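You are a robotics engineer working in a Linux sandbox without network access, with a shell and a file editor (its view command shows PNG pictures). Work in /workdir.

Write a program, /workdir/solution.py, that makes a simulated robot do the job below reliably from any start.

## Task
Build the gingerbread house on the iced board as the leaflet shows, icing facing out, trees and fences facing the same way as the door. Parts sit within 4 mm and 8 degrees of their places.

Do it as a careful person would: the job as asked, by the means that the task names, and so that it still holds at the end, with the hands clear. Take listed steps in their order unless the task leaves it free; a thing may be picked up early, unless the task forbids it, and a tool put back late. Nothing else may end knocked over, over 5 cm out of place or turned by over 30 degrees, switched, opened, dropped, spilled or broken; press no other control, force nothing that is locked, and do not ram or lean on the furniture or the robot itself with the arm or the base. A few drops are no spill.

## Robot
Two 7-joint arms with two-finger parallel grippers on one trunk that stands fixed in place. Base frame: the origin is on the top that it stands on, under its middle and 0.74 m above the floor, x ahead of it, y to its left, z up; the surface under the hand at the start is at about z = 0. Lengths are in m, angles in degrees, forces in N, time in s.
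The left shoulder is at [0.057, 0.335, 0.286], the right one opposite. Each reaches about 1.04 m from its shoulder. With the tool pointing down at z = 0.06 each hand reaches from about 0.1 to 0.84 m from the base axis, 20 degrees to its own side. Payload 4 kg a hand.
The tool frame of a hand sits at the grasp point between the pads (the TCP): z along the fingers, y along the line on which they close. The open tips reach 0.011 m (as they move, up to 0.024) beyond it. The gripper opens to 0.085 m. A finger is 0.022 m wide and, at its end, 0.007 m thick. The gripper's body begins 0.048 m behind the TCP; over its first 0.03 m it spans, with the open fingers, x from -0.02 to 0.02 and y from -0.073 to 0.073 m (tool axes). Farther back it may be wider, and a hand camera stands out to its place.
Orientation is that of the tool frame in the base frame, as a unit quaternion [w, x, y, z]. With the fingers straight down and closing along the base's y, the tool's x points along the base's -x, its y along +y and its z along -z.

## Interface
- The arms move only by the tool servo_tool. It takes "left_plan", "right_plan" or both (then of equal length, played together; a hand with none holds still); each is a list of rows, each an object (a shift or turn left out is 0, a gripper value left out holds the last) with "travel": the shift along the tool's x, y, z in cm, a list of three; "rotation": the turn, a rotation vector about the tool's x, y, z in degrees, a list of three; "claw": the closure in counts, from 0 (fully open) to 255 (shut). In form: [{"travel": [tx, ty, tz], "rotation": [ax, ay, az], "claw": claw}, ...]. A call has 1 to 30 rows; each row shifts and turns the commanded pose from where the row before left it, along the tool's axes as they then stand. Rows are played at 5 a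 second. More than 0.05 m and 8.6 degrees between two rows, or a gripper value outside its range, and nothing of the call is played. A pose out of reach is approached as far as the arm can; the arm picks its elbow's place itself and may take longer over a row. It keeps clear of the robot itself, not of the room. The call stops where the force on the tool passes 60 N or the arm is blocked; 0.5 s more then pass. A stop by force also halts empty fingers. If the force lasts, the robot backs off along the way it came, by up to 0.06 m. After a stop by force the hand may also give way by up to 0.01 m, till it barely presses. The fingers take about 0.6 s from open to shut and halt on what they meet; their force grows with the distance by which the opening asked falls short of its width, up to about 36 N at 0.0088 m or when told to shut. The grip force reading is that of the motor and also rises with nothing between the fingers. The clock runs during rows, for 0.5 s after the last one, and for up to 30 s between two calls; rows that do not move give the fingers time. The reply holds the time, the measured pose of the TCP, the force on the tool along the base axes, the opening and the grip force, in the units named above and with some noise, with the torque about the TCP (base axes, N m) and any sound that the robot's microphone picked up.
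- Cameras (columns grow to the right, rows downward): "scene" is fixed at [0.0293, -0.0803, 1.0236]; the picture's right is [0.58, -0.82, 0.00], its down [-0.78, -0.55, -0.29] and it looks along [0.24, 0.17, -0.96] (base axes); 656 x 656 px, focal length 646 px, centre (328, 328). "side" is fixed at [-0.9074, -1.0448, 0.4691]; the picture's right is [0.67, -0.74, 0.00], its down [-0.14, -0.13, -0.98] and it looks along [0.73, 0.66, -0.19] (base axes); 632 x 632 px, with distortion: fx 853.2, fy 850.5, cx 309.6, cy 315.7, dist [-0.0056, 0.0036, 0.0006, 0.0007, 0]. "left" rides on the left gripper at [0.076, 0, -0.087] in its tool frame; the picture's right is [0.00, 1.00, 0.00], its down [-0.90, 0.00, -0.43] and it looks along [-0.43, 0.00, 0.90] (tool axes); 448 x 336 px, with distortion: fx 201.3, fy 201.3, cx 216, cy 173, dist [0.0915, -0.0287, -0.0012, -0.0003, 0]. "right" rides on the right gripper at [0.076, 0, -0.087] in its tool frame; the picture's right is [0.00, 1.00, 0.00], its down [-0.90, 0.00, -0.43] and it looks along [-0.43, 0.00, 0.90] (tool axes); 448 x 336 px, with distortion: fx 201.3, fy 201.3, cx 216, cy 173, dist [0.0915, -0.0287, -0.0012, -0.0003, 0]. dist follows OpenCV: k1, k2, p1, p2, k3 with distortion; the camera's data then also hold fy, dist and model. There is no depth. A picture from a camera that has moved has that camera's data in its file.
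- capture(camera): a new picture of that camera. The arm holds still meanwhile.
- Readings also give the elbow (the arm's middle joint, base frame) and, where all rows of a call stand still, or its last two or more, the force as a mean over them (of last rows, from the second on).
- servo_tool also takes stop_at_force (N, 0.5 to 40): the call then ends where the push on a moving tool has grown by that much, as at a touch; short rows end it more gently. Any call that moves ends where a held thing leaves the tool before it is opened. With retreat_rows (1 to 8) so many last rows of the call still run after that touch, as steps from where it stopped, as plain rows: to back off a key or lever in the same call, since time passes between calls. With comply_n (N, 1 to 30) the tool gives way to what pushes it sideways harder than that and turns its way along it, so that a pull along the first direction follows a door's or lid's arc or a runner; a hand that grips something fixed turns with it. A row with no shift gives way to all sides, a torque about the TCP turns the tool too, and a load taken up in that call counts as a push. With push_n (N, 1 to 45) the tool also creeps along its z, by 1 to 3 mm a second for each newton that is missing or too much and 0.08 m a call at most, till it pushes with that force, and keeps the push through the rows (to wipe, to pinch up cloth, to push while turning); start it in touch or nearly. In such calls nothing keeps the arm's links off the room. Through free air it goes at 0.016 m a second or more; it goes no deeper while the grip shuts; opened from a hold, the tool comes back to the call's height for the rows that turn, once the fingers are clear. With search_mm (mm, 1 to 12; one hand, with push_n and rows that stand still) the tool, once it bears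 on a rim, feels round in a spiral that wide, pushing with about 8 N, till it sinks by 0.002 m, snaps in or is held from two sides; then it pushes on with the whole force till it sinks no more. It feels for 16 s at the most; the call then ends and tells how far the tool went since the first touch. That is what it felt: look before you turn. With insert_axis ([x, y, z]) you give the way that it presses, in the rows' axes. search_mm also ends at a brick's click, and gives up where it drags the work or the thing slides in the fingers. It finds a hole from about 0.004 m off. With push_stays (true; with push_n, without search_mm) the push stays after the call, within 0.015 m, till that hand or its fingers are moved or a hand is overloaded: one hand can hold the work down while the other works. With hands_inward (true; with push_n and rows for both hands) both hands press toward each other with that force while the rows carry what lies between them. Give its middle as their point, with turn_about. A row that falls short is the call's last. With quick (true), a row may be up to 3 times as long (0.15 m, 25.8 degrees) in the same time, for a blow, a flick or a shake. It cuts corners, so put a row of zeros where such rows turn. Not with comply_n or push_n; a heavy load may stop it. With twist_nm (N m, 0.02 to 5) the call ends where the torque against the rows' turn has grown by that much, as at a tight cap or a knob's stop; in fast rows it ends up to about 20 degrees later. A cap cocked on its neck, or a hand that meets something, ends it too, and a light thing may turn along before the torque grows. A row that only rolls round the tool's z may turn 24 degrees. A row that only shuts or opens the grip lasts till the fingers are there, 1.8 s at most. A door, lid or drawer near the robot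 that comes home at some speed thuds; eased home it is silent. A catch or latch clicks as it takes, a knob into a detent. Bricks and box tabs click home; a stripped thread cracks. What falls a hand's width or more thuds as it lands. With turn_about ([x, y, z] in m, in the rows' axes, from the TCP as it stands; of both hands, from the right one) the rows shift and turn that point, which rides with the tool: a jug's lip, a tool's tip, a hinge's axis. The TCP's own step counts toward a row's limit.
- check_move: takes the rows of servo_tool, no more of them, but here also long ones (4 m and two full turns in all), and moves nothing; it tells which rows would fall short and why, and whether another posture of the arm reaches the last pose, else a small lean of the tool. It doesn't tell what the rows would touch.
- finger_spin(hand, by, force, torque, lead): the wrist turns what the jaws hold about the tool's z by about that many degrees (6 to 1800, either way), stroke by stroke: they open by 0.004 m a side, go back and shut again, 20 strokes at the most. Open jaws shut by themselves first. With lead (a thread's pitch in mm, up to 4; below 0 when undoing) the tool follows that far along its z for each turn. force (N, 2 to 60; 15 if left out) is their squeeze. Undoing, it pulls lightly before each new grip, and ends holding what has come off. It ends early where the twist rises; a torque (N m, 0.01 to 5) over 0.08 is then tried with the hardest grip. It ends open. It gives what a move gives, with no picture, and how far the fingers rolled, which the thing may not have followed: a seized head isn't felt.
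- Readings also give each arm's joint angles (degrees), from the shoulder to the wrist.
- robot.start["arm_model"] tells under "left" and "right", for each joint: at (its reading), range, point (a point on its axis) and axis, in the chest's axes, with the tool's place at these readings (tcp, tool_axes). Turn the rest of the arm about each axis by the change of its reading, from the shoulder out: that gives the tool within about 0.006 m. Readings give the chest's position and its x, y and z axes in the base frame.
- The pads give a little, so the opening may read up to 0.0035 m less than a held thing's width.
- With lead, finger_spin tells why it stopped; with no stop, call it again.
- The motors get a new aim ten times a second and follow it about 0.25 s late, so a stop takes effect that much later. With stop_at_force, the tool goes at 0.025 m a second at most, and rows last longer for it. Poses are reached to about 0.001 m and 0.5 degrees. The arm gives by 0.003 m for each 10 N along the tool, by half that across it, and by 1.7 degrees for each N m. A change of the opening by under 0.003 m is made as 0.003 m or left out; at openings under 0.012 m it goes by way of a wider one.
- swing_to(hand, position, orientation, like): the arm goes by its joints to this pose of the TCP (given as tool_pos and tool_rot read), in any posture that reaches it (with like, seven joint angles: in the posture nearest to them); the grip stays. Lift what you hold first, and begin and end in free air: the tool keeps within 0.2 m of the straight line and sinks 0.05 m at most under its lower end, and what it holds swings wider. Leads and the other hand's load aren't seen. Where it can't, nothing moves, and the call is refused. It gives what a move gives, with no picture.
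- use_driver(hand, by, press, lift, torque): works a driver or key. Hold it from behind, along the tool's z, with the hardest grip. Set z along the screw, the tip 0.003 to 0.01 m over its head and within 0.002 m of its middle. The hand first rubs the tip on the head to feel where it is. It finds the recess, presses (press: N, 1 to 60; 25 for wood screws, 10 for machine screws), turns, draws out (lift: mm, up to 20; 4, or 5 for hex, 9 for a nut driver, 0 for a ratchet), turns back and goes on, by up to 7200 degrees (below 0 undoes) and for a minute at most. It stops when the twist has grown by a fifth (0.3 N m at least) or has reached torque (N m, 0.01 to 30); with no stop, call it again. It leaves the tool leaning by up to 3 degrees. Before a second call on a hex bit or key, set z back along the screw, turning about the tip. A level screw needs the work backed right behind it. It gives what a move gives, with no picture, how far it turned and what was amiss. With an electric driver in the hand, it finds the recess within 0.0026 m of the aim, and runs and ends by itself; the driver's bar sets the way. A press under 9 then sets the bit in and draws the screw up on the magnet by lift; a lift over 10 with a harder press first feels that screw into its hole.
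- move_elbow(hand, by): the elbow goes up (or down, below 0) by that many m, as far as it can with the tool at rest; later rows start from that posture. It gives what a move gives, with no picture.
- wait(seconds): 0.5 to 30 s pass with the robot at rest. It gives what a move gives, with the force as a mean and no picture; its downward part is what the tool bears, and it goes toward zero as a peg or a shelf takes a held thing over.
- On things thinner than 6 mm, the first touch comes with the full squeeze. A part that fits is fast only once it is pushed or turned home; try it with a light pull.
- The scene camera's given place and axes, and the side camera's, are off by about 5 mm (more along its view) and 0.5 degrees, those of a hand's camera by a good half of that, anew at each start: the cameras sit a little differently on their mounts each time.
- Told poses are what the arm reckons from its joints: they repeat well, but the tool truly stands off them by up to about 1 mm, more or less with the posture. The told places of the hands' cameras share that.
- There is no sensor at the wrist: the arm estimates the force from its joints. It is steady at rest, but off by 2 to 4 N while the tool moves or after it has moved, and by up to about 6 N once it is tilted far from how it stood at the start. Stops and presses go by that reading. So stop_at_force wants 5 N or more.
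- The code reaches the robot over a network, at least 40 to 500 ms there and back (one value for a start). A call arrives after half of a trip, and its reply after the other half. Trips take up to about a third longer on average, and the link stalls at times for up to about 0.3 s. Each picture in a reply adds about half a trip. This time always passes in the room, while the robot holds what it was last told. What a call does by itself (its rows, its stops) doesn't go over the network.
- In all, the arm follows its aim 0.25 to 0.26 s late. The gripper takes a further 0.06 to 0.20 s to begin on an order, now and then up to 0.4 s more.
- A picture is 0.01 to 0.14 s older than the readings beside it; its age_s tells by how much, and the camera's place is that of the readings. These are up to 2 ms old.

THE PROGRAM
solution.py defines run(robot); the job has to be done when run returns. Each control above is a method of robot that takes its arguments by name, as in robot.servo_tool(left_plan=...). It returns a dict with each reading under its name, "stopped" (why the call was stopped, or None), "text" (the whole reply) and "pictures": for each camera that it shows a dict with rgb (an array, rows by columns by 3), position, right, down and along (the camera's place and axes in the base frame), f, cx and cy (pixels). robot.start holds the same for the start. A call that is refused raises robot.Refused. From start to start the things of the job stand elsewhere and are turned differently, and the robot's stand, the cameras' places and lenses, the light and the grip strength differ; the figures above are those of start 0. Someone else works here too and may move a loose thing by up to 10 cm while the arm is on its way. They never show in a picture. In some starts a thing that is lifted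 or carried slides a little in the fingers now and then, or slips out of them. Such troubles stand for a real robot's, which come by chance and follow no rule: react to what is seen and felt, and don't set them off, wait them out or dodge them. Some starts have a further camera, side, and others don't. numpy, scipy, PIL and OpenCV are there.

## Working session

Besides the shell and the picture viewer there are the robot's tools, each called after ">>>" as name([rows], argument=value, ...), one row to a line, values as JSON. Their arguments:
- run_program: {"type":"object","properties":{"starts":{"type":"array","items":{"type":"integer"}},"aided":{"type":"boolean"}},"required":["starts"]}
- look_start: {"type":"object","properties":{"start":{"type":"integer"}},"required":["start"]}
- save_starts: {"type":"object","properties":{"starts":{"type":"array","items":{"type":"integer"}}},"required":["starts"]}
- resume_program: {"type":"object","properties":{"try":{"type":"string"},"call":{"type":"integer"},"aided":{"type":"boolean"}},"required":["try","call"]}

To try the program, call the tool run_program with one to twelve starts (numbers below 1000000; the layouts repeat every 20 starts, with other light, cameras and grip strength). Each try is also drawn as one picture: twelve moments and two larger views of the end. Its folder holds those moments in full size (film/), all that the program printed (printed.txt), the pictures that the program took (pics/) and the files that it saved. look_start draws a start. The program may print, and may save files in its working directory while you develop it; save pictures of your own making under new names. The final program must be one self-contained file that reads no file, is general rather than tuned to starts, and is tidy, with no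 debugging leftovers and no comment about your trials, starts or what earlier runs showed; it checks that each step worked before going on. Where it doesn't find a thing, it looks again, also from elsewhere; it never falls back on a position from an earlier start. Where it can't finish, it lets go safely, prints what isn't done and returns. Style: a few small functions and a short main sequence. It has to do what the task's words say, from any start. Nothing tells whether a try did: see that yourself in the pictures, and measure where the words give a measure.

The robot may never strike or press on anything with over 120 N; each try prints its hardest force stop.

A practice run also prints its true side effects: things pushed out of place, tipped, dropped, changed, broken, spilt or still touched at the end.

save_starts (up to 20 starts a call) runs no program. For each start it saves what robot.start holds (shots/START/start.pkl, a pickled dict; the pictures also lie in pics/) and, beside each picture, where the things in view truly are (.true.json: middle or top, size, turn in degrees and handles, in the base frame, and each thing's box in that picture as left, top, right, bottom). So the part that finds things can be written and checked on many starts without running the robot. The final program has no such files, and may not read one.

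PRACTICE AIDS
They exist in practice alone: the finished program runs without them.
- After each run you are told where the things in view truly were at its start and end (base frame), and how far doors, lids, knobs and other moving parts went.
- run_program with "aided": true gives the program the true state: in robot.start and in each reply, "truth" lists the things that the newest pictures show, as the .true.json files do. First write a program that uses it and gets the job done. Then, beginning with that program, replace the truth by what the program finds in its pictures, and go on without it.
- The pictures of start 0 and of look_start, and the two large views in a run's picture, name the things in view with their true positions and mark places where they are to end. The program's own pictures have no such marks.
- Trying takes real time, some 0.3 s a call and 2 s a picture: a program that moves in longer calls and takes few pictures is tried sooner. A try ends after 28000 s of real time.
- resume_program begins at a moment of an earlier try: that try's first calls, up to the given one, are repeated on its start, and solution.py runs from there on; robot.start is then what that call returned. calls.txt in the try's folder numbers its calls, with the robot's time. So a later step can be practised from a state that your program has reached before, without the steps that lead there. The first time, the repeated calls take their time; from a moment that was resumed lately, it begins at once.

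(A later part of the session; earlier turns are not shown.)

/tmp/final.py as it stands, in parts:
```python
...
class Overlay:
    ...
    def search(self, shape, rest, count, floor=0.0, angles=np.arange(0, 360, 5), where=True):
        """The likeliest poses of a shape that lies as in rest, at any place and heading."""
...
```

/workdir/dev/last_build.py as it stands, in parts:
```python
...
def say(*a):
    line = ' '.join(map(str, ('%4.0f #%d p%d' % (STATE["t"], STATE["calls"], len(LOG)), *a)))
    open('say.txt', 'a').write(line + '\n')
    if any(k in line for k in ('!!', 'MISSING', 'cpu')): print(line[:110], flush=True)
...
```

```bash
cd /workdir/dev; cat p3_arm.py
```

```text
# ---------------------------------------------------------------- arms

class Trouble(Exception):
    """A step did not go as it should."""


LENS = frame(np.column_stack([[0, 1, 0], unit([-0.902, 0, -0.431]), unit([-0.431, 0, 0.902])]), (0.076, 0, -0.087))
HAND_BALLS = np.array([(0.084, 0, -0.103, 0.03), (0.06, 0, -0.12, 0.025), (-0.04, 0, -0.11, 0.028), (0, 0, -0.12, 0.046),
                       (0.055, 0.025, -0.165, 0.032), (0.055, -0.025, -0.165, 0.032)])
OPEN = 0.085


def between(A, B, count):
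    """Poses along the straight line from A to B."""
    spin = twist_of(inv(A) @ B)[3:]
    return np.array([frame(A[:3, :3] @ Rotation.from_rotvec(spin * t).as_matrix(), A[:3, 3] + t * (B - A)[:3, 3])
                     for t in np.arange(1, count + 1) / count])


def viewpoint(target, distance, heading, tilt, roll):
    """The tool pose whose camera looks at a point toward a heading, tilted from straight down."""
    sight = turn("z", heading) @ turn("y", -tilt) @ DOWN @ turn("z", 90 + roll) @ shift(z=-distance)
    return shift(*target) @ sight @ turn("x", -13) @ inv(LENS)


class Kinematics:
    def __init__(self, model, chest):
        self.at, self.limits = np.array(model["at"]), np.array(model["range"])
        self.points, self.axes = np.array(model["point"]) + chest, unit(model["axis"])
        self.tool = frame(np.array(model["tool_axes"]).T, model["tcp"] + chest)
        self.repertoire = self.low_postures(300000)

    def low_postures(self, count):
        """Of so many postures drawn at random, the easy ones that have the camera low over the table, with its poses."""
        draw = np.random.default_rng(0)
        q = draw.uniform([-70, -20, 0, 15, 0, 0, -165], [105, 85, 0, 142, 0, 0, 165], (count, 7))
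        q[:, [2, 4, 5]] = draw.normal(0, [25, 45, 40], (count, 3))
        q[:, 5] += 180 - q[:, 1] - q[:, 3]
        lenses = np.concatenate([self.chain(some)[2] for some in np.array_split(q, 30)]) @ LENS
        keep = (abs(lenses[:, 2, 3] - 0.2) < 0.12) & (self.slack(q).min(1) > 10)
        return q[keep], lenses[keep]

    def chain(self, q):
        """The joints' places and axes and the tool's pose, for rows of joint angles."""
        R, t, points, axes = np.tile(np.eye(3), (len(q), 1, 1)), np.zeros((len(q), 3)), [], []
        for point, axis, angle in zip(self.points, self.axes, np.radians(q - self.at).T[..., None, None]):
            points.append(R @ point + t)
            axes.append(R @ axis)
            K = np.cross(axis, np.eye(3)).T
            R = R @ (np.eye(3) + np.sin(angle) * K + (1 - np.cos(angle)) * (K @ K))
            t = points[-1] - R @ point
        tool = np.tile(np.eye(4), (len(q), 1, 1))
        tool[:, :3, :3], tool[:, :3, 3] = R, t
        return np.stack(points, 1), np.stack(axes, 1), tool @ self.tool

    def solve(self, goals, q, rounds=25):
        """Joint angles near q that reach the goals, and which of them do."""
        q = np.array(q, float)
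        for _ in range(rounds):
            points, axes, tool = self.chain(q)
            error = np.c_[(goals - tool)[:, :3, 3], 0.15 * np.cross(tool[:, :3, :3], goals[:, :3, :3], axis=1).sum(2)]
            J = np.concatenate([np.cross(axes, tool[:, None, :3, 3] - points), 0.3 * axes], 2)
            step = np.degrees(J @ np.linalg.solve(J.transpose(0, 2, 1) @ J + 1e-4 * np.eye(6), error[..., None]))[..., 0]
            q += step / (abs(step).max(1, keepdims=True) / 20).clip(1)
            q[:, 1::2] = q[:, 1::2].clip(*self.limits[1::2].T)
        return q, (norm(error, axis=1) < 0.5 * MM) & ((tool * goals)[:, :3, :3].sum((1, 2)) > 2)

    def slack(self, q):
        return np.minimum(q - self.limits[:, 0], self.limits[:, 1] - q)

    def strain(self, q):
        """How awkward postures are: near the joints' ends, twisted, or with a low elbow."""
        slack = self.slack(q)
        cost = (((35 - slack).clip(0) / 25) ** 2).sum(1) + 0.3 * ((q[:, [2, 4]] / 90) ** 2).sum(1)
        cost += ((0.55 - self.chain(q)[0][:, 3, 2]).clip(0) / 0.1) ** 2 + ((15 - q[:, 5]).clip(0) / 20) ** 2
        return np.where((slack > [8, 8, 8, 3, 8, 4, 10]).all(1), cost, np.inf)

    def postures(self, goals):
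        """For each goal the least awkward joint angles and their strain (infinite if out of reach)."""
        swivels = np.array([0, 25, -25, 55, -55, 90, -90])
        goals = np.repeat(goals, len(swivels), 0)
        swivel = np.resize(swivels, len(goals))
        wrist = goals[:, :3, 3] - 0.31 * goals[:, :3, 2] - self.points[1]
        q = np.tile([0.0, 25, 0, 100, 0, 60, 0], (len(goals), 1))
        q[:, 0] = np.degrees(np.arctan2(wrist[:, 1], wrist[:, 0])) * self.axes[0, 2] + 0.75 * swivel
        q[:, 2] = swivel
        _, axes, tool = self.chain(q)
        q[:, 6] = np.degrees(np.arctan2((np.cross(tool[:, :3, 0], goals[:, :3, 0]) * axes[:, 6]).sum(1),
                                        (tool[:, :3, 0] * goals[:, :3, 0]).sum(1)))
        q, reached = self.solve(goals, q)
        q = (q + 180) % 360 - 180
        strain = np.where(reached, self.strain(q), np.inf).reshape(-1, len(swivels))
        best = strain.argmin(1)
        return q[best + len(swivels) * np.arange(len(best))], strain.min(1)

    def balls(self, q):
        """Balls (x, y, z, radius) that enclose the upper arm, forearm and wrist."""
        points = self.chain(q)[0]
        parts = [np.insert(points[:, a] + t * (points[:, b] - points[:, a]), 3, radius, 1)
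                 for a, b, radius, n in ((1, 3, 0.06, 9), (3, 5, 0.052, 8), (5, 6, 0.048, 6))
                 for t in np.linspace(0, 1, n)]
        return np.stack(parts, 1)


def hand_balls(tools, gap):
    """Balls that enclose the whole hand, for each tool pose."""
    fingers = [(0, s * (gap / 2 + y), z, r) for s in (-1, 1) for y, z, r in ((0.004, 0.005, 0.02), (0.015, -0.045, 0.035))]
    balls = np.r_[HAND_BALLS, fingers]
    return np.array([np.c_[carry(T, balls[:, :3]), balls[:, 3]] for T in tools])


def load_balls(tools, load):
    """Small balls on a load (a body in the tool frame, or None), for each tool pose."""
    points = [carry(T @ load.pose, load.shape.skin[::5]) for T in tools] if load else [np.zeros((0, 3))]
    return np.insert(np.concatenate(points), 3, 0.002, 1)


def ball_gap(first, second):
    first, second = first.reshape(-1, 1, 4), second.reshape(1, -1, 4)
    return (norm(first[..., :3] - second[..., :3], axis=2) - first[..., 3] - second[..., 3]).min()


class Room:
    """Where everything is known to stand, and the grasps at which a hand met something (bumps).

    Travelling hands keep out of unseen, as loose things may be anywhere in it.
    """

    def __init__(self):
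        self.post, self.loose, self.built, self.bumps = Body(POST, np.eye(4)), [], [], []
        self.fixed, self.board, self.unseen, self.clutter = [self.post], None, None, None

    @property
    def icing(self):
        """The height under which a piece on the board can't be told from its slot."""
        return self.board.pose[2, 3] + 2 * MM

    def pieces(self, but=None):
        return [piece for piece in self.loose + self.built if piece is not but]

    def bodies(self, but=None):
        return [body for body in self.fixed + [self.board] if body] + self.pieces(but)

    @contextmanager
    def without(self, piece):
        lists = self.loose, self.built
        self.loose, self.built = [[p for p in pieces if p is not piece] for pieces in lists]
        yield
        self.loose, self.built = lists

    def build_in(self, piece, step):
        piece.step = step
        self.loose.remove(piece)
        self.built.append(piece)

    def move_board(self, pose):
        for piece in self.built:
            piece.pose = pose @ inv(self.board.pose) @ piece.pose
        self.board.pose = pose

    def bumps_near(self, grasp):
        return sum(norm((grasp - bump)[:3, 3]) < 0.015 and abs(grasp[:3, 1] @ bump[:3, 1]) > 0.9 for bump in self.bumps)

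    def off_clutter(self, balls):
        """Each ball's distance from the things that are seen but not known."""
        return self.clutter.query(balls[:, :3], distance_upper_bound=0.12)[0] - balls[:, 3] - 0.005

    def clearance(self, balls, travelling=False):
        """The least distance between these balls and anything in the room."""
        if travelling or self.clutter is None:
            return distance_from(self.bodies() + [self.unseen] * bool(self.unseen), balls)
        return min(distance_from(self.bodies(), balls), self.off_clutter(balls).min())


def distance_from(bodies, balls, table=True):
    """The least distance, up to 0.05 m, between balls and these bodies or the table."""
    least = min(0.05, (balls[:, 2] - balls[:, 3]).min() if table else 1)
    for body in bodies:
        local = carry(inv(body.pose), balls[:, :3])
        near = norm(np.maximum(body.shape.low - local, local - body.shape.high).clip(0), axis=1) - balls[:, 3] < least
        if near.any():
            least = min(least, (body.shape.distance(local[near]) - balls[near, 3]).min())
    return least


class Arm:
    def __init__(self, robot, side, room):
        self.robot, self.side, self.room = robot, side, room
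        self.kin = Kinematics(robot.start["arm_model"][side], np.array(robot.start["chest position"]))
        self.column = np.array([(*self.kin.points[0, :2], z, 0.055 + 0.015 * (z > 0.27)) for z in np.arange(0, 0.72, 0.05)])
        self.stand = self.column[:6]
        self.camera, self.other, self.load, self.source = Camera(spread(3, 0.4)), None, None, None
        self.note(robot.start)
        self.aim, self.claw = self.tool, 0

    def note(self, reply):
        w, x, y, z = reply[self.side + "_tool_rot"]
        self.tool = frame(Rotation.from_quat([x, y, z, w]).as_matrix(), reply[self.side + "_tool_pos"])
        self.q, self.gap = np.array(reply[self.side + "_joint angles"]), reply[self.side + "_finger_gap"]
        self.grip = reply[self.side + "_finger_force"]
        self.reply = reply  # DEV
        heard(self)  # DEV
        return reply["stopped"]

    @contextmanager
    def supposing(self, gap):
        actual, self.gap = self.gap, gap
        yield
        self.gap = actual

    def hand(self):
        return Body(gripper(round(self.gap / MM)), self.tool)

    def bulk(self):
        """Balls that enclose this arm, its stand and its hand as they are now."""
        return np.r_[self.stand, self.balls([self.tool], self.q[None], self.gap)[0]]

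    def outline(self, tools, q, gap):
        """Balls on the arm and the gripper at these poses, with a margin that grows away from the finger tips."""
        skin = gripper(round(gap / MM)).skin
        margins = 0.05 * (reach_of_tips(gap) - skin[:, 2])
        balls = self.balls(tools, q, gap)[:, :-4].reshape(-1, 4)
        return np.concatenate([balls + [0, 0, 0, 0.004]] + [np.c_[carry(T, skin), margins] for T in tools])

    def off_itself(self, tools, q):
        """The least distance of the hand from its own stand and upper arm at these poses."""
        pairs = zip(hand_balls(tools, self.gap), self.kin.balls(q))
        return min(ball_gap(hand, np.r_[self.stand, links[:7]]) for hand, links in pairs) - 0.005

    def balls(self, tools, q, gap):
        """Balls that enclose the arm and its hand at these poses."""
        return np.concatenate([self.kin.balls(q), hand_balls(tools, gap)], 1)

    def off_other(self, tools, q, parked=False):
        """The least distance at these poses from the other arm, as it is now or when it is parked."""
        return ball_gap(self.balls(tools, q, self.gap), self.other.column if parked else self.other.bulk())

    def clearance(self, tools, q, travelling=False, load=None):
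        """The least distance of the arm and its load from the room at these poses."""
        least = min(self.room.clearance(self.outline(tools, q, self.gap), travelling), self.off_itself(tools, q))
        return min(least, self.room.clearance(load_balls(tools, load))) if load else least

    def glide(self, *goals, step=0.04, **options):
        """Move straight through these poses; tells why the move was stopped, if it was."""
        rows, last = [], self.aim
        for goal in goals:
            distance, angle = apart(last, goal)
            for pose in between(last, goal, int(max(distance / step, angle / 8)) + 1):
                d, last = twist_of(inv(last) @ pose), pose
                rows.append({"travel": (d[:3] * 100).tolist(), "rotation": np.degrees(d[3:]).tolist()})
        for i in range(0, len(rows), 30):
            stopped = self.note(self.robot.servo_tool(**{self.side + "_plan": rows[i:i + 30]}, **options))
            if stopped:
                self.aim = self.tool
                return stopped
        self.aim = goals[-1]
        return None

    def move(self, *goals, **options):
        stopped = self.glide(*goals, **options)
        if stopped:
            raise Trouble(f"the {self.side} arm was stopped: {stopped}")

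    def settle(self, goal):
        """Bring the load's foot closely to where this tool pose has it, making up for what the arm falls short."""
        self.move(shift(*(self.aim - self.tool)[:3, 3] / 2) @ goal)
        for _ in range(3):
            short = ((goal - self.tool) @ self.load.pose)[:3, 3]
            if norm(short) > 0.3 * MM:
                self.move(shift(*0.8 * short) @ self.aim)

    def fingers(self, gap):
        claw = min(round(255 * (1 - gap / OPEN)), 255)
        if claw != self.claw:
            self.claw = claw
            self.note(self.robot.servo_tool(**{self.side + "_plan": [{"claw": claw}]}))

    def pinch(self, width):
        """Close lightly on a brittle thing.

        The fingers often stop short, so they close anew till the grip will do. About a millimetre under the width
        the grip leaps, so they go that far only as a last resort.
        """
        self.fingers(width)
        goes = [(2 / 3, enough) for enough in np.linspace(2.4, 1.2, 10)] + [(mm, 0.8) for mm in (1, 1, 1, 1, 4 / 3, 5 / 3, 2)]
        for k, (under, enough) in enumerate(goes):
            if self.grip > 1.5 and self.gap > width + 0.55 * MM:
                break
            self.fingers(width + (5 + k % 3) * MM)
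            self.fingers(width - under * MM)
            say("    pinch", under * MM, self.gap, self.grip)  # DEV
            if self.grip > enough:
                break

    def holding(self):
        """Whether the fingers press on something; a low reading is taken anew, as a light grip is near the noise."""
        for _ in range(4):
            if self.grip > 0.6:
                return True
            self.note(self.robot.wait(seconds=0.5))
        return False

    def swing(self, tools, way):
        """Go by the joints to the last of these poses, in shorter swings if the whole one is refused."""
        x, y, z, w = Rotation.from_matrix(tools[-1][:3, :3]).as_quat()
        try:
            stopped = self.note(self.robot.swing_to(hand=self.side, position=tools[-1][:3, 3].tolist(),
                                                    orientation=[w, x, y, z], like=way[-1].tolist()))
        except self.robot.Refused:
            say("REFUSED", len(way), self.q, way[-1].round())  # DEV
            if len(way) < 2:
                raise
            half = len(way) // 2
            self.swing(tools[:half], way[:half])
            return self.swing(tools[half:], way[half:])
        self.aim = self.tool if stopped else tools[-1]
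        if stopped:
            raise Trouble(f"the {self.side} arm was stopped: {stopped}")

    def look(self):
        data = self.robot.capture(camera=self.side)["pictures"][self.side]
        shot = Shot(data, self.camera, [self.hand(), self.other.hand()], np.r_[self.bulk()[:15], self.other.bulk()[:-4]])
        keep(shot, self.side)  # DEV
        return shot

    def imagine(self, tool, hands, balls=np.zeros((0, 4))):
        """What a picture from a tool pose would cover, with the grippers and these balls standing as given."""
        shot = Shot(self.robot.start["pictures"][self.side], self.camera, hands, balls)
        shot.told = tool @ LENS
        return shot

    def follow(self, q, poses):
        """The joint angles at these poses when they are reached one by one from q, or None.

        A joint that is near its end at the outset may go a little further, as the arm can spare it by moving its elbow.
        """
        way, least = [q], np.minimum(2, self.kin.slack(q) - 6)
        for pose in poses:
            q, reached = self.kin.solve(pose[None], way[-1][None], 10)
            if not reached[0] or (self.kin.slack(q) < least).any():
                return None
            way.append(q[0])
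        return np.array(way[1:])

    def lifted(self, pose, q, height, load):
        """A clear pose at this height over a pose, if need be drawn toward the middle, and its joint angles; or None."""
        inward = unit([0.3 - pose[0, 3], 0.4 * self.stand[0, 1] - pose[1, 3], 0])
        for aside in (0, 0.04, 0.08):
            line = between(pose, shift(*(max(0, height - pose[2, 3]) * UP + aside * inward)) @ pose, 4)
            way = self.follow(q, line)
            if way is not None and self.clearance(line[-1:], way[-1:], True, load) > 0.01:
                balls = np.r_[self.outline(line, way, self.gap), load_balls(line, load)]
                if distance_from(self.room.bodies(), balls) > (0.002 if aside else -0.004):
                    return line[-1], way[-1]
        return None

    def between_stops(self, first, last):
        """Tool poses and joint angles on the way by the joints from one stop to the next."""
        way = np.linspace(first[1], last[1], 3 + int(abs(last[1] - first[1]).max() / 7))
        tools = self.kin.chain(way)[2]
        tools[[0, -1]] = first[0], last[0]
        return tools, way

    def is_clear(self, stops, load, alone):
        """Whether the way by these stops has room enough, or about as much as its ends have."""
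        tools, way = map(np.concatenate, zip(*map(self.between_stops, stops, stops[1:])))
        ends = tools[[0, -1]], way[[0, -1]]
        least = min(0.002, self.off_other(tools[:1], way[:1], alone) - 0.001)
        if self.off_other(tools, way, alone) < np.clip(self.off_other(*ends, alone) - 0.004, least, 0.015):
            return False
        return self.clearance(tools, way, True, load) > np.clip(self.clearance(*ends, True, load) - 0.005, 0.008, 0.02)

    def route(self, start, q_start, goal, q_goal, load=None, alone=False):
        """The stops (pose, joint angles) of a clear way between two poses: as low as may be, or else with the arm drawn in."""
        ends = []
        for height in (0, 0.17, 0.2, 0.23, 0.27, 0.32):
            first = self.lifted(start, q_start, height, load)
            last = first and self.lifted(goal, q_goal, height, load)
            if last:
                ends.append((first, last))
                if self.is_clear(ends[-1], load, alone):
                    return ends[-1]
        for (first, last), share, fold in product(ends[::-2], (0.5, 0.75, 0.25, 1, 0), ((0, 104), (20, 85), (-14, 120))):
            q = first[1] + share * (last[1] - first[1])
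            q[1:6] = fold[0], 0, fold[1], 0, 180 - sum(fold)
            stops = first, (self.kin.chain(q[None])[2][0], q), last
            if self.is_clear(stops, load, alone):
                return stops
        return None

    def travel(self, goal, q):
        """Take the hand and its load to a pose; tells whether there was a way."""
        stops = self.route(self.tool, self.q, goal, q, self.load)
        if stops is None:
            return False
        if apart(self.aim, stops[0][0])[0] > 0.003:
            self.move(stops[0][0], step=0.025)
        try:
            for tools, way in map(self.between_stops, stops, stops[1:]):
                legs = 1 + int(norm(np.diff(tools[:, :3, 3], axis=0), axis=1).sum() / 0.45)
                for leg in np.array_split(np.arange(1, len(way)), min(legs, len(way) - 1)):
                    self.swing(tools[leg], way[leg])
        except self.robot.Refused:
            return False
        if apart(self.aim, goal)[0] > 0.001:
            self.move(goal, step=0.025)
        return apart(self.tool, goal)[0] < 0.005

    def go_to_any(self, goals, costs=0.0, margin=0.015):
        """Go to the handiest of these poses that is clear; tells whether there was one."""
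        goals = np.array(goals)
        postures, strain = self.kin.postures(goals)
        total = strain + costs + abs(postures - self.q).max(1) / 150
        least = min(0.02, self.other.off_other([self.other.tool], self.other.q[None], True) - 0.005)
        for i in np.argsort(total)[:np.isfinite(total).sum()][:150]:
            pose, q = goals[[i]], postures[[i]]
            if self.off_other(pose, q) > least and self.clearance(pose, q) > margin and self.travel(pose[0], q[0]):
                return True
        return False

    def view(self, target, distance, heading, tilt, asides=(0, 25, -25, 60, -60, 120, -120, 180), steep=(1, 0.4)):
        """A picture of a point, from as near to this direction as the room allows, or None."""
        options = np.array(list(product((0, 0.05), asides, steep, (0, 90, 180, 270))))
        goals = [viewpoint(target, distance + far, heading + aside, tilt * s, roll) for far, aside, s, roll in options]
        costs = 20 * options[:, 0] + (abs(options[:, 1]) / 60 + 1 - options[:, 2]) * tilt / 20
        sights = [np.linspace([*target, 0], [*(goal @ LENS)[:3, 3], 0], 16) for goal in goals]
        costs += [4 * ramp(distance_from([self.room.post], sight, False), 0.018, 0) for sight in sights]
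        return self.look() if self.go_to_any(goals, costs) else None

    def park(self):
        """Go out to the side, clear of the work and of the other arm."""
        side = np.sign(self.kin.points[0, 1])
        goals = [shift(0.2, 0.6 * side, 0.26) @ turn("z", a) @ DOWN for a in range(0, 360, 45)]
        return apart(self.tool, goals[0])[0] < 0.02 or self.go_to_any(goals)

    def clear_the_way(self):
        """Have the other arm park, if need be after this one; tells whether it has."""
        return self.other.park() or (self.park() and self.other.park())
```

```bash
cd /workdir; cat dev/dbg.py; for d in runs/*; do if [ -f $d/say.txt ]; then n=$(grep -c "PLACED lollipop" $d/say.txt); if [ $n -gt 0 ]; then echo "$d: $(grep 'PLACED lollipop' $d/say.txt | sed 's/.*PLACED lollipop //; s/\[.*//; s/(.*//' | tr '\n' '|' | cut -c1-300)"; fi; fi; done | tail -70
```

```text
import pickle, time
np.set_printoptions(precision=2, suppress=True, linewidth=220)
LOG, FITS, STATE = [], [], {"t": 0, "truth": [], "calls": 0}
STOP_AT_TROUBLE = False
def show(T): return '%s ypr %s' % ((T[:3, 3] * 1000).round(1), Rotation.from_matrix(T[:3, :3]).as_euler('ZYX', degrees=True).round(1))
Match.__repr__ = lambda m: "%s %d/%d" % (m.pose is not None and show(m.pose), m.met, m.due)
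def say(*a):
    line = ' '.join(map(str, ('%4.0f #%d p%d' % (STATE["t"], STATE["calls"], len(LOG)), *a)))
    open('say.txt', 'a').write(line + '\n')
    if any(k in line for k in ('!!', 'MISSING', 'cpu', 'FELT')): print(line[:110], flush=True)
NAMES = {id(s): n for n, s in list(globals().items()) if isinstance(s, Shape)}
def body(b): return (NAMES.get(id(b.shape)) or [g for g in range(100) if gripper(g) is b.shape][0], b.pose.copy())
def keep(shot, tag):
    shot.index = len(LOG)
    LOG.append(dict(tag=tag, told=shot.told, png=cv2.imencode('.png', shot.rgb.astype(np.uint8))[1], focal=shot.focal, centre=shot.centre, dist=shot.dist,
                    hands=[body(b) for b in shot.hands], balls=shot.balls, room=[body(b) for b in STATE["site"].room.pieces()] if "site" in STATE else []))
def note_fit(shots, part, guess, pose, room):
    FITS.append(dict(shots=[s.index for s in shots], nudges=[s.nudge for s in shots], part=NAMES[id(part)], guess=guess, pose=pose, board=room.board.pose.copy(), pieces=[body(b) for b in room.pieces()]))
def dump(site):
    cams = dict(scene=site.camera, left=site.arms[0].camera, right=site.arms[1].camera)
    pickle.dump(dict(shots=LOG, fits=FITS, cams={k: (c.mount, c.white) for k, c in cams.items()}, fixed=[body(b) for b in site.room.fixed], board=site.room.board and site.room.board.pose,
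                     clutter=site.room.clutter and site.room.clutter.data.astype(np.float32)), open('log.pkl', 'wb'))
    say("cpu %.0f" % time.process_time())
def heard(arm):
    r = arm.reply; STATE["t"] = r["time"]
    lines = [l for l in r["text"].splitlines() if "heard" in l]
    if lines or r["stopped"]: say("  !!", arm.side, r["stopped"], lines)
import os
RESUME = os.environ.get("RESUME") or None
def unbody(b): return Body(globals()[b[0]], b[1])
def wrap(robot):
    class Spy:
        def __getattr__(self, name):
            f = getattr(robot, name)
            if name not in ("servo_tool", "capture", "swing_to", "wait"): return f
            def call(**k):
                STATE["calls"] += 1
                r = f(**k)
                if "truth" in r: STATE["truth"] = merge(r["truth"], STATE["truth"])
                return r
            return call
    spy = Spy(); spy.start = robot.start
    if RESUME:
        STATE["saved"] = pickle.load(open(RESUME, 'rb')); STATE["calls"] = STATE["saved"]["calls"]
        spy.start = {**STATE["saved"]["start"], **{k: v for k, v in spy.wait(seconds=0.5).items() if k != "pictures"}}
    STATE["start"] = {k: v for k, v in spy.start.items()}; STATE["truth"] = spy.start.get("truth", [])
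    return spy
def merge(new, old):
    keep_old = [u for u in old if not any(t["name"] == u["name"] for t in new) or (sum(t["name"] == u["name"] for t in new) < sum(t["name"] == u["name"] for t in old)
                and min(norm(np.subtract(t["centre"], u["centre"])) for t in new if t["name"] == u["name"]) == max(min(norm(np.subtract(t["centre"], v["centre"])) for t in new if t["name"] == u["name"]) for v in old if v["name"] == u["name"]))]
    return new + keep_old
def save_state(site):
    r = site.room
    if r.clutter is None: return
    pickle.dump(dict(start=STATE["start"], calls=STATE["calls"], claws=[a.claw for a in site.arms], clutter=r.clutter.data.astype(np.float32),
                     cams=[(c.mount, c.white) for c in (site.camera, site.arms[0].camera, site.arms[1].camera)], shares=[b.share for b in r.loose],
                     **{k: [body(b) for b in v] for k, v in dict(loose=r.loose, built=r.built, fixed=r.fixed[1:], two=[r.board, r.unseen]).items()}), open('state%d.pkl' % len(r.built), 'wb'))
def begin(site, steps):
    STATE["site"] = site
    if RESUME:
        def restore():
            d, r = STATE["saved"], site.room
            r.loose, r.built, more, (r.board, r.unseen) = [[unbody(b) for b in d[k]] for k in ("loose", "built", "fixed", "two")]
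            r.fixed += more; r.clutter = cKDTree(d["clutter"])
            for b, s in zip(r.loose, d["shares"]): b.share = s
            for c, (m, w) in zip((site.camera, site.arms[0].camera, site.arms[1].camera), d["cams"]): c.mount, c.white = m, w
            for a, c in zip(site.arms, d["claws"]): a.claw = c
            for b, s in zip(r.built, steps): b.step = s
            del steps[:len(r.built)]
            del steps[LIMIT:]
        restore(); site.surveyed = site.up_to_date = True
LIMIT = 12
def error(site, piece):
    ts = [t for t in STATE["truth"] if piece.shape.name.split()[-1] in t["name"]]
    if not ts: return ''
    t = min(ts, key=lambda t: norm(piece.middle - t["centre"]))
    return 'err %s tilt %s' % (((piece.middle - t["centre"]) * 1000).round(1), t.get("tilt"))
def state(arm, tag=''):
    r = arm.reply
    say('    [%s] %s F=%s gap=%.1f grip=%.1f' % (tag, show(inv(arm.aim) @ arm.tool), r[arm.side + '_wrist_force'], arm.gap * 1000, arm.grip))
def audit(site):
    ts = STATE["truth"]; b = [t for t in ts if t["name"] == "iced board"]
    if not b: return ''
    B = shift(*b[0]["centre"][:2], 0.018) @ turn("z", b[0]["yaw"]); out = []
    for step in leaflet_steps()[:len(site.room.built)]:
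        c = carry(B @ step.seat, step.part.middle)
        t = min([t for t in ts if step.part.name.split()[-1] in t["name"]], key=lambda t: norm(c - t["centre"]))
        out.append('%s%s/%s' % (step.part.name[:2], ((t["centre"] - c) * 1000).round().astype(int), t["tilt"]))
    return ' '.join(out)
runs/017_start0: 0.6 mm 0.7 deg |
runs/020_start6: 0.6 mm 1.2 deg |
runs/022_start1: 0.6 mm 0.1 deg |0.2 mm 0.4 deg |
runs/022_start2: 1.1 mm 3.5 deg |0.7 mm 2.5 deg |
runs/022_start3: 1.7 mm 2.6 deg |2.3 mm 2.4 deg |
runs/023_start12: 2.3 mm 0.8 deg |2.8 mm 1.5 deg |2.8 mm 1.5 deg |
runs/026_start28: 2.1 mm 4.3 deg |1.7 mm 4.5 deg |1.7 mm 4.5 deg |
runs/026_start30: 0.5 mm 1.1 deg |0.8 mm 0.9 deg |0.8 mm 0.9 deg |
runs/026_start31: 2.3 mm 6.5 deg |0.5 mm 1.5 deg |0.6 mm 1.0 deg |0.6 mm 1.0 deg |
runs/029_start24: 0.5 mm 1.1 deg |0.7 mm 1.3 deg |0.7 mm 1.3 deg |
runs/029_start33: 2.6 mm 5.3 deg |2.8 mm 5.6 deg |2.8 mm 5.6 deg |
runs/029_start34: 1.5 mm 1.0 deg |0.7 mm 0.8 deg |0.7 mm 0.8 deg |
runs/029_start35: 0.8 mm 2.7 deg |0.7 mm 1.8 deg |0.7 mm 1.8 deg |
runs/031_start36: 0.3 mm 1.0 deg |0.6 mm 1.7 deg |0.6 mm 1.7 deg |
runs/031_start37: 0.4 mm 0.8 deg |0.6 mm 0.3 deg |0.6 mm 0.3 deg |
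runs/031_start38: 0.4 mm 0.6 deg |0.7 mm 1.1 deg |0.7 mm 1.1 deg |
runs/031_start39: 2.2 mm 3.6 deg |2.3 mm 4.9 deg |0.5 mm 1.2 deg |0.2 mm 1.3 deg |0.2 mm 1.3 deg |
runs/031_start40: 0.5 mm 1.1 deg |0.2 mm 1.4 deg |0.2 mm 1.4 deg |
runs/031_start43: 0.4 mm 1.7 deg |2.8 mm 6.3 deg |0.5 mm 0.5 deg |0.5 mm 0.5 deg |0.5 mm 0.5 deg |
runs/031_start45: 2.6 mm 3.0 deg |3.0 mm 3.5 deg |3.0 mm 3.5 deg |
runs/031_start47: 0.6 mm 2.1 deg |0.7 mm 1.6 deg |0.7 mm 1.6 deg |
runs/032_start39: 0.5 mm 0.3 deg |0.8 mm 0.3 deg |0.8 mm 0.3 deg |
runs/033_start41: 0.3 mm 0.3 deg |0.2 mm 0.1 deg |0.2 mm 0.1 deg |
runs/033_start42: 1.1 mm 0.4 deg |0.6 mm 0.3 deg |0.6 mm 0.3 deg |
runs/033_start44: 0.4 mm 0.5 deg |0.6 mm 0.4 deg |0.6 mm 0.4 deg |
runs/033_start46: 1.9 mm 3.1 deg |0.9 mm 0.7 deg |0.1 mm 0.1 deg |0.1 mm 0.1 deg |
runs/033_start48: 0.8 mm 0.8 deg |0.4 mm 0.6 deg |0.4 mm 0.6 deg |
runs/033_start49: 0.9 mm 1.5 deg |0.8 mm 0.3 deg |0.8 mm 0.3 deg |
runs/033_start50: 1.8 mm 1.3 deg |1.8 mm 1.3 deg |
runs/033_start51: 0.4 mm 0.5 deg |0.5 mm 0.1 deg |0.5 mm 0.1 deg |
runs/034_start52: 2.4 mm 4.8 deg |2.9 mm 3.8 deg |
runs/034_start53: 2.1 mm 4.6 deg |2.1 mm 2.3 deg |0.6 mm 0.5 deg |0.6 mm 0.5 deg |
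runs/034_start54: 0.3 mm 0.6 deg |0.8 mm 0.6 deg |0.8 mm 0.6 deg |
runs/034_start55: 0.6 mm 0.6 deg |3.8 mm 4.3 deg |3.8 mm 4.3 deg |
runs/034_start62: 0.3 mm 1.1 deg |0.1 mm 0.8 deg |0.1 mm 0.8 deg |
runs/034_start66: 2.5 mm 3.7 deg |
runs/034_start68: 0.5 mm 0.7 deg |0.7 mm 0.5 deg |0.7 mm 0.5 deg |
runs/034_start70: 0.6 mm 0.4 deg |0.8 mm 0.5 deg |0.8 mm 0.5 deg |
runs/041_start52: 176.9 mm 170.0 deg |0.1 mm 0.8 deg |0.1 mm 0.8 deg |0.5 mm 0.3 deg |0.5 mm 0.3 deg |
runs/041_start56: 258.1 mm 242.5 deg |0.3 mm 0.5 deg |0.3 mm 0.5 deg |0.7 mm 0.4 deg |0.7 mm 0.4 deg |
runs/041_start57: 234.7 mm 255.7 deg |1.1 mm 0.5 deg |1.1 mm 0.5 deg |0.7 mm 0.7 deg |0.7 mm 0.7 deg |
runs/041_start58: 218.0 mm 199.1 deg |0.6 mm 0.5 deg |0.6 mm 0.5 deg |0.8 mm 0.3 deg |0.8 mm 0.3 deg |
runs/041_start59: 334.1 mm 313.5 deg |0.4 mm 0.3 deg |0.4 mm 0.3 deg |0.7 mm 0.5 deg |0.7 mm 0.5 deg |
runs/041_start60: 144.1 mm 126.7 deg |2.5 mm 4.6 deg |1.1 mm 0.2 deg |1.1 mm 0.2 deg |0.3 mm 0.5 deg |0.3 mm 0.5 deg |
runs/041_start62: 345.5 mm 365.1 deg |1.7 mm 4.1 deg |0.2 mm 0.5 deg |0.2 mm 0.5 deg |0.2 mm 0.5 deg |0.2 mm 0.5 deg |
runs/041_start66: 361.7 mm 359.7 deg |0.4 mm 0.3 deg |0.4 mm 0.3 deg |0.3 mm 0.1 deg |0.3 mm 0.1 deg |
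runs/049_start56: 320.3 mm 300.0 deg |1.8 mm 3.8 deg |1.0 mm 0.6 deg |1.0 mm 0.6 deg |1.0 mm 0.6 deg |
runs/050_start56: 85.2 mm 66.2 deg |31.2 mm 2.8 deg |30.5 mm 2.3 deg |30.5 mm 2.4 deg |30.5 mm 2.5 deg |31.6 mm 3.4 deg |
runs/055_start116: 33.0 mm 49.1 deg |33.1 mm 49.4 deg |33.2 mm 49.5 deg |33.2 mm 49.4 deg |33.3 mm 49.5 deg |33.1 mm 49.3 deg |
runs/056_start116: 33.0 mm 49.2 deg |0.0 mm 0.6 deg |0.0 mm 0.6 deg |0.0 mm 0.6 deg |
runs/070_start121: 264.0 mm 252.6 deg |2.3 mm 3.6 deg |1.7 mm 0.6 deg |1.7 mm 0.6 deg |0.5 mm 0.2 deg |0.5 mm 0.2 deg |
runs/070_start137: 235.8 mm 256.7 deg |1.2 mm 0.4 deg |1.2 mm 0.4 deg |1.0 mm 0.3 deg |1.0 mm 0.3 deg |
runs/070_start138: 217.4 mm 198.6 deg |0.5 mm 0.0 deg |0.5 mm 0.0 deg |1.1 mm 0.5 deg |1.1 mm 0.5 deg |
runs/070_start141: 263.1 mm 251.8 deg |0.6 mm 0.0 deg |0.6 mm 0.0 deg |0.5 mm 0.1 deg |0.5 mm 0.1 deg |
runs/070_start155: 211.4 mm 196.0 deg |210.6 mm 195.5 deg |0.8 mm 0.8 deg |0.8 mm 0.8 deg |0.8 mm 0.8 deg |0.8 mm 0.8 deg |
runs/070_start157: 234.8 mm 255.7 deg |0.3 mm 0.2 deg |0.3 mm 0.2 deg |0.6 mm 0.5 deg |0.6 mm 0.5 deg |
```

```bash
cd /workdir; cat > dev/t66.py <<'E'
import re,glob,numpy as np
from scipy.spatial.transform import Rotation as R
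def pose(l):
    m=re.search(r'\[([^\]]*)\] ypr \[([^\]]*)\]',l); return np.array(m[1].split(),float),R.from_euler('ZYX',np.array(m[2].split(),float),degrees=True)
for f in sorted(glob.glob('runs/*/say.txt')):
    at=None; miss=0; lol=False
    for l in open(f):
        if 'STEP' in l: lol='lollipop' in l; miss=0
        if ' at [' in l and lol: at=l
        if 'MISSED' in l: miss+=1
        if 'PLACED lollipop' in l and at:
            p,r=pose(at); b=p+r.apply([0,0,57]); p2,r2=pose(l); b2=p2+r2.apply([0,0,57])
            print(f[5:-8],'miss',miss,'held foot',p,'ball %.1f z %.1f'%(np.hypot(*b[:2]),b[2]-57),'| after ball %.1f z %.1f foot %.1f'%(np.hypot(*b2[:2]),b2[2]-57,np.hypot(*p2[:2])))
            at=None; miss=0
E
python dev/t66.py | tail -70
```

```text
017_start0 miss 0 held foot [ 0.2 -0.  -0.4] ball 0.8 z -0.4 | after ball 0.3 z -0.2 foot 0.9
020_start6 miss 1 held foot [0.7 0.3 0.7] ball 1.4 z 0.7 | after ball 0.1 z -0.1 foot 1.3
022_start1 miss 3 held foot [-1.5 -0.1  0.4] ball 1.7 z 0.4 | after ball 0.5 z 0.1 foot 0.6
022_start2 miss 0 held foot [0.1 0.  0.6] ball 1.2 z 0.6 | after ball 0.3 z -0.0 foot 3.2
022_start3 miss 0 held foot [-0.7  0.4  0.7] ball 1.1 z 0.7 | after ball 2.8 z -0.3 foot 0.6
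023_start12 miss 6 held foot [ 1.9 -0.6  0.5] ball 1.0 z 0.5 | after ball 2.6 z -0.0 foot 1.8
026_start28 miss 0 held foot [ 0.2  0.  -0.5] ball 0.8 z -0.5 | after ball 3.8 z -0.3 foot 0.6
026_start30 miss 0 held foot [-0.2  0.6  0.6] ball 0.1 z 0.6 | after ball 0.3 z 0.1 foot 1.1
026_start31 miss 0 held foot [-0.2  0.2 -0.5] ball 1.8 z -0.5 | after ball 5.0 z 0.0 foot 1.5
026_start31 miss 0 held foot [ 1.6 -0.7 -0.1] ball 0.2 z -0.1 | after ball 0.3 z 0.1 foot 1.4
029_start24 miss 0 held foot [ 0.1 -0.1  0.5] ball 0.8 z 0.5 | after ball 0.3 z -0.1 foot 1.1
029_start33 miss 0 held foot [-0.3 -0.2  0.6] ball 0.2 z 0.6 | after ball 4.8 z 0.4 foot 0.5
029_start34 miss 4 held foot [-0.3 -0.7  1.2] ball 1.4 z 1.2 | after ball 1.3 z 1.0 foot 1.1
029_start35 miss 0 held foot [ 1.2  0.5 -0.4] ball 0.4 z -0.4 | after ball 0.7 z -0.4 foot 2.2
031_start36 miss 0 held foot [ 0.2 -0.3  0.7] ball 0.2 z 0.7 | after ball 0.7 z -0.1 foot 0.3
031_start37 miss 0 held foot [-0.4  0.7  1.1] ball 0.1 z 1.1 | after ball 0.4 z 0.2 foot 0.5
031_start38 miss 0 held foot [-0.3 -0.1  0.5] ball 0.5 z 0.5 | after ball 0.6 z -0.0 foot 0.3
031_start39 miss 0 held foot [-0.7  1.2  0. ] ball 0.7 z -0.0 | after ball 3.7 z -0.2 foot 0.1
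031_start40 miss 0 held foot [-2.1  0.2  0.7] ball 1.0 z 0.7 | after ball 0.8 z 0.1 foot 0.3
031_start43 miss 0 held foot [-0.2  0.6  0.1] ball 0.6 z 0.1 | after ball 0.8 z -0.3 foot 1.0
031_start45 miss 0 held foot [ 1.   0.4 -0.1] ball 0.5 z -0.1 | after ball 3.7 z -0.1 foot 0.9
031_start47 miss 0 held foot [ 0.4 -0.5  0.6] ball 1.1 z 0.6 | after ball 0.5 z -0.1 foot 1.7
032_start39 miss 0 held foot [-0.8 -0.2  1.1] ball 1.5 z 1.1 | after ball 0.3 z 0.3 foot 1.6
033_start41 miss 0 held foot [-0.8 -0.2  0.3] ball 0.8 z 0.3 | after ball 0.4 z 0.2 foot 0.2
033_start42 miss 0 held foot [ 1.1 -0.3  0.1] ball 0.8 z 0.1 | after ball 0.3 z 0.2 foot 2.4
033_start44 miss 0 held foot [-0.3 -0.1  0.1] ball 0.8 z 0.1 | after ball 0.6 z -0.4 foot 0.4
033_start46 miss 0 held foot [-0.3  0.4  0.3] ball 2.0 z 0.3 | after ball 3.0 z -0.3 foot 0.5
033_start46 miss 0 held foot [-0.1  0.1 -0.5] ball 0.8 z -0.5 | after ball 0.8 z -0.4 foot 1.3
033_start48 miss 1 held foot [-0.3  1.  -0.2] ball 0.2 z -0.2 | after ball 0.8 z -0.5 foot 0.2
033_start49 miss 0 held foot [ 0.  -0.2  0.1] ball 0.9 z 0.1 | after ball 1.4 z -0.4 foot 0.3
033_start50 miss 0 held foot [-0.1 -0.   0.7] ball 1.2 z 0.7 | after ball 1.2 z -0.0 foot 2.5
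033_start51 miss 0 held foot [-1.9  0.4  0.4] ball 0.9 z 0.4 | after ball 0.5 z -0.0 foot 0.8
034_start52 miss 0 held foot [ 2.5 -0.   0.9] ball 0.9 z 0.9 | after ball 4.8 z -0.1 foot 1.1
034_start52 miss 2 held foot [1.5 0.4 1.3] ball 0.6 z 1.3 | after ball 3.8 z 0.8 foot 1.6
034_start53 miss 0 held foot [ 0.3 -0.2  0.9] ball 0.8 z 0.9 | after ball 4.6 z -0.0 foot 1.5
034_start53 miss 0 held foot [ 0.7 -0.2 -0.2] ball 0.4 z -0.2 | after ball 2.2 z -0.2 foot 1.9
034_start54 miss 6 held foot [-0.2  0.4  0.7] ball 1.0 z 0.7 | after ball 0.6 z -0.0 foot 1.1
034_start55 miss 0 held foot [ 1.2 -0.2  0.7] ball 1.2 z 0.7 | after ball 0.6 z 0.1 foot 0.7
034_start62 miss 0 held foot [ 0.1 -0.5  0.1] ball 0.7 z 0.1 | after ball 1.0 z -0.2 foot 1.9
034_start66 miss 0 held foot [-0.7 -0.4  0.1] ball 0.7 z 0.1 | after ball 3.7 z -0.0 foot 1.6
034_start68 miss 1 held foot [0.4 1.  0.1] ball 0.3 z 0.1 | after ball 0.8 z -0.2 foot 0.6
034_start70 miss 0 held foot [-0.5  0.6  0.7] ball 1.1 z 0.7 | after ball 0.4 z 0.3 foot 1.2
041_start52 miss 5 held foot [1.2 0.7 0.1] ball 1.6 z 0.1 | after ball 0.8 z -0.1 foot 1.1
041_start56 miss 0 held foot [-0.9 -0.3 -0.2] ball 0.7 z -0.2 | after ball 0.6 z -0.2 foot 0.3
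041_start57 miss 0 held foot [-0.3  0.7  0. ] ball 0.4 z -0.0 | after ball 0.5 z -0.0 foot 2.2
041_start58 miss 0 held foot [-0.4  0.3  0.3] ball 0.7 z 0.3 | after ball 0.5 z -0.0 foot 1.4
041_start59 miss 0 held foot [-0.2  0.9  0.5] ball 0.3 z 0.5 | after ball 0.3 z -0.1 foot 1.2
041_start60 miss 0 held foot [-1.3  0.6  0.3] ball 1.6 z 0.3 | after ball 4.6 z -0.2 foot 0.7
041_start60 miss 0 held foot [-0.   0.6 -0.2] ball 0.6 z -0.2 | after ball 0.2 z -0.3 foot 2.2
041_start62 miss 0 held foot [1.8 0.  0.3] ball 0.1 z 0.3 | after ball 4.0 z -0.2 foot 2.9
041_start62 miss 0 held foot [ 0.7 -0.1  0.4] ball 0.7 z 0.4 | after ball 0.4 z -0.0 foot 1.1
041_start66 miss 1 held foot [-0.2  0.   0.8] ball 0.1 z 0.8 | after ball 0.3 z -0.2 foot 0.7
049_start56 miss 0 held foot [-0.1  0.4  0.1] ball 0.6 z 0.1 | after ball 3.8 z 0.1 foot 1.1
049_start56 miss 1 held foot [ 1.5 -0.7  0.2] ball 0.8 z 0.2 | after ball 0.5 z 0.2 foot 1.8
050_start56 miss 0 held foot [0.3 0.2 1.1] ball 0.7 z 1.1 | after ball 2.8 z -35.5 foot 57.1
056_start116 miss 1 held foot [-0.6  0.1  0. ] ball 0.7 z -0.0 | after ball 0.6 z -0.0 foot 0.7
070_start121 miss 0 held foot [-0.1  0.1  0.2] ball 0.5 z 0.2 | after ball 3.6 z 0.0 foot 0.4
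070_start121 miss 0 held foot [-0.   1.  -0.1] ball 0.1 z -0.1 | after ball 0.6 z -1.3 foot 3.0
070_start137 miss 1 held foot [-0.1 -0.5 -0.1] ball 0.6 z -0.1 | after ball 0.5 z -0.2 foot 2.6
070_start138 miss 0 held foot [ 0.2 -0.9  0.5] ball 0.8 z 0.5 | after ball 0.0 z 0.2 foot 1.3
070_start141 miss 0 held foot [ 0.  -0.3  0.3] ball 0.7 z 0.3 | after ball 0.1 z 0.3 foot 1.3
070_start155 miss 0 held foot [-0.4  0.7  0.3] ball 0.7 z 0.3 | after ball 0.9 z -0.3 foot 0.6
070_start157 miss 1 held foot [-1.2  0.8  0.6] ball 1.0 z 0.6 | after ball 0.2 z 0.1 foot 0.8
```

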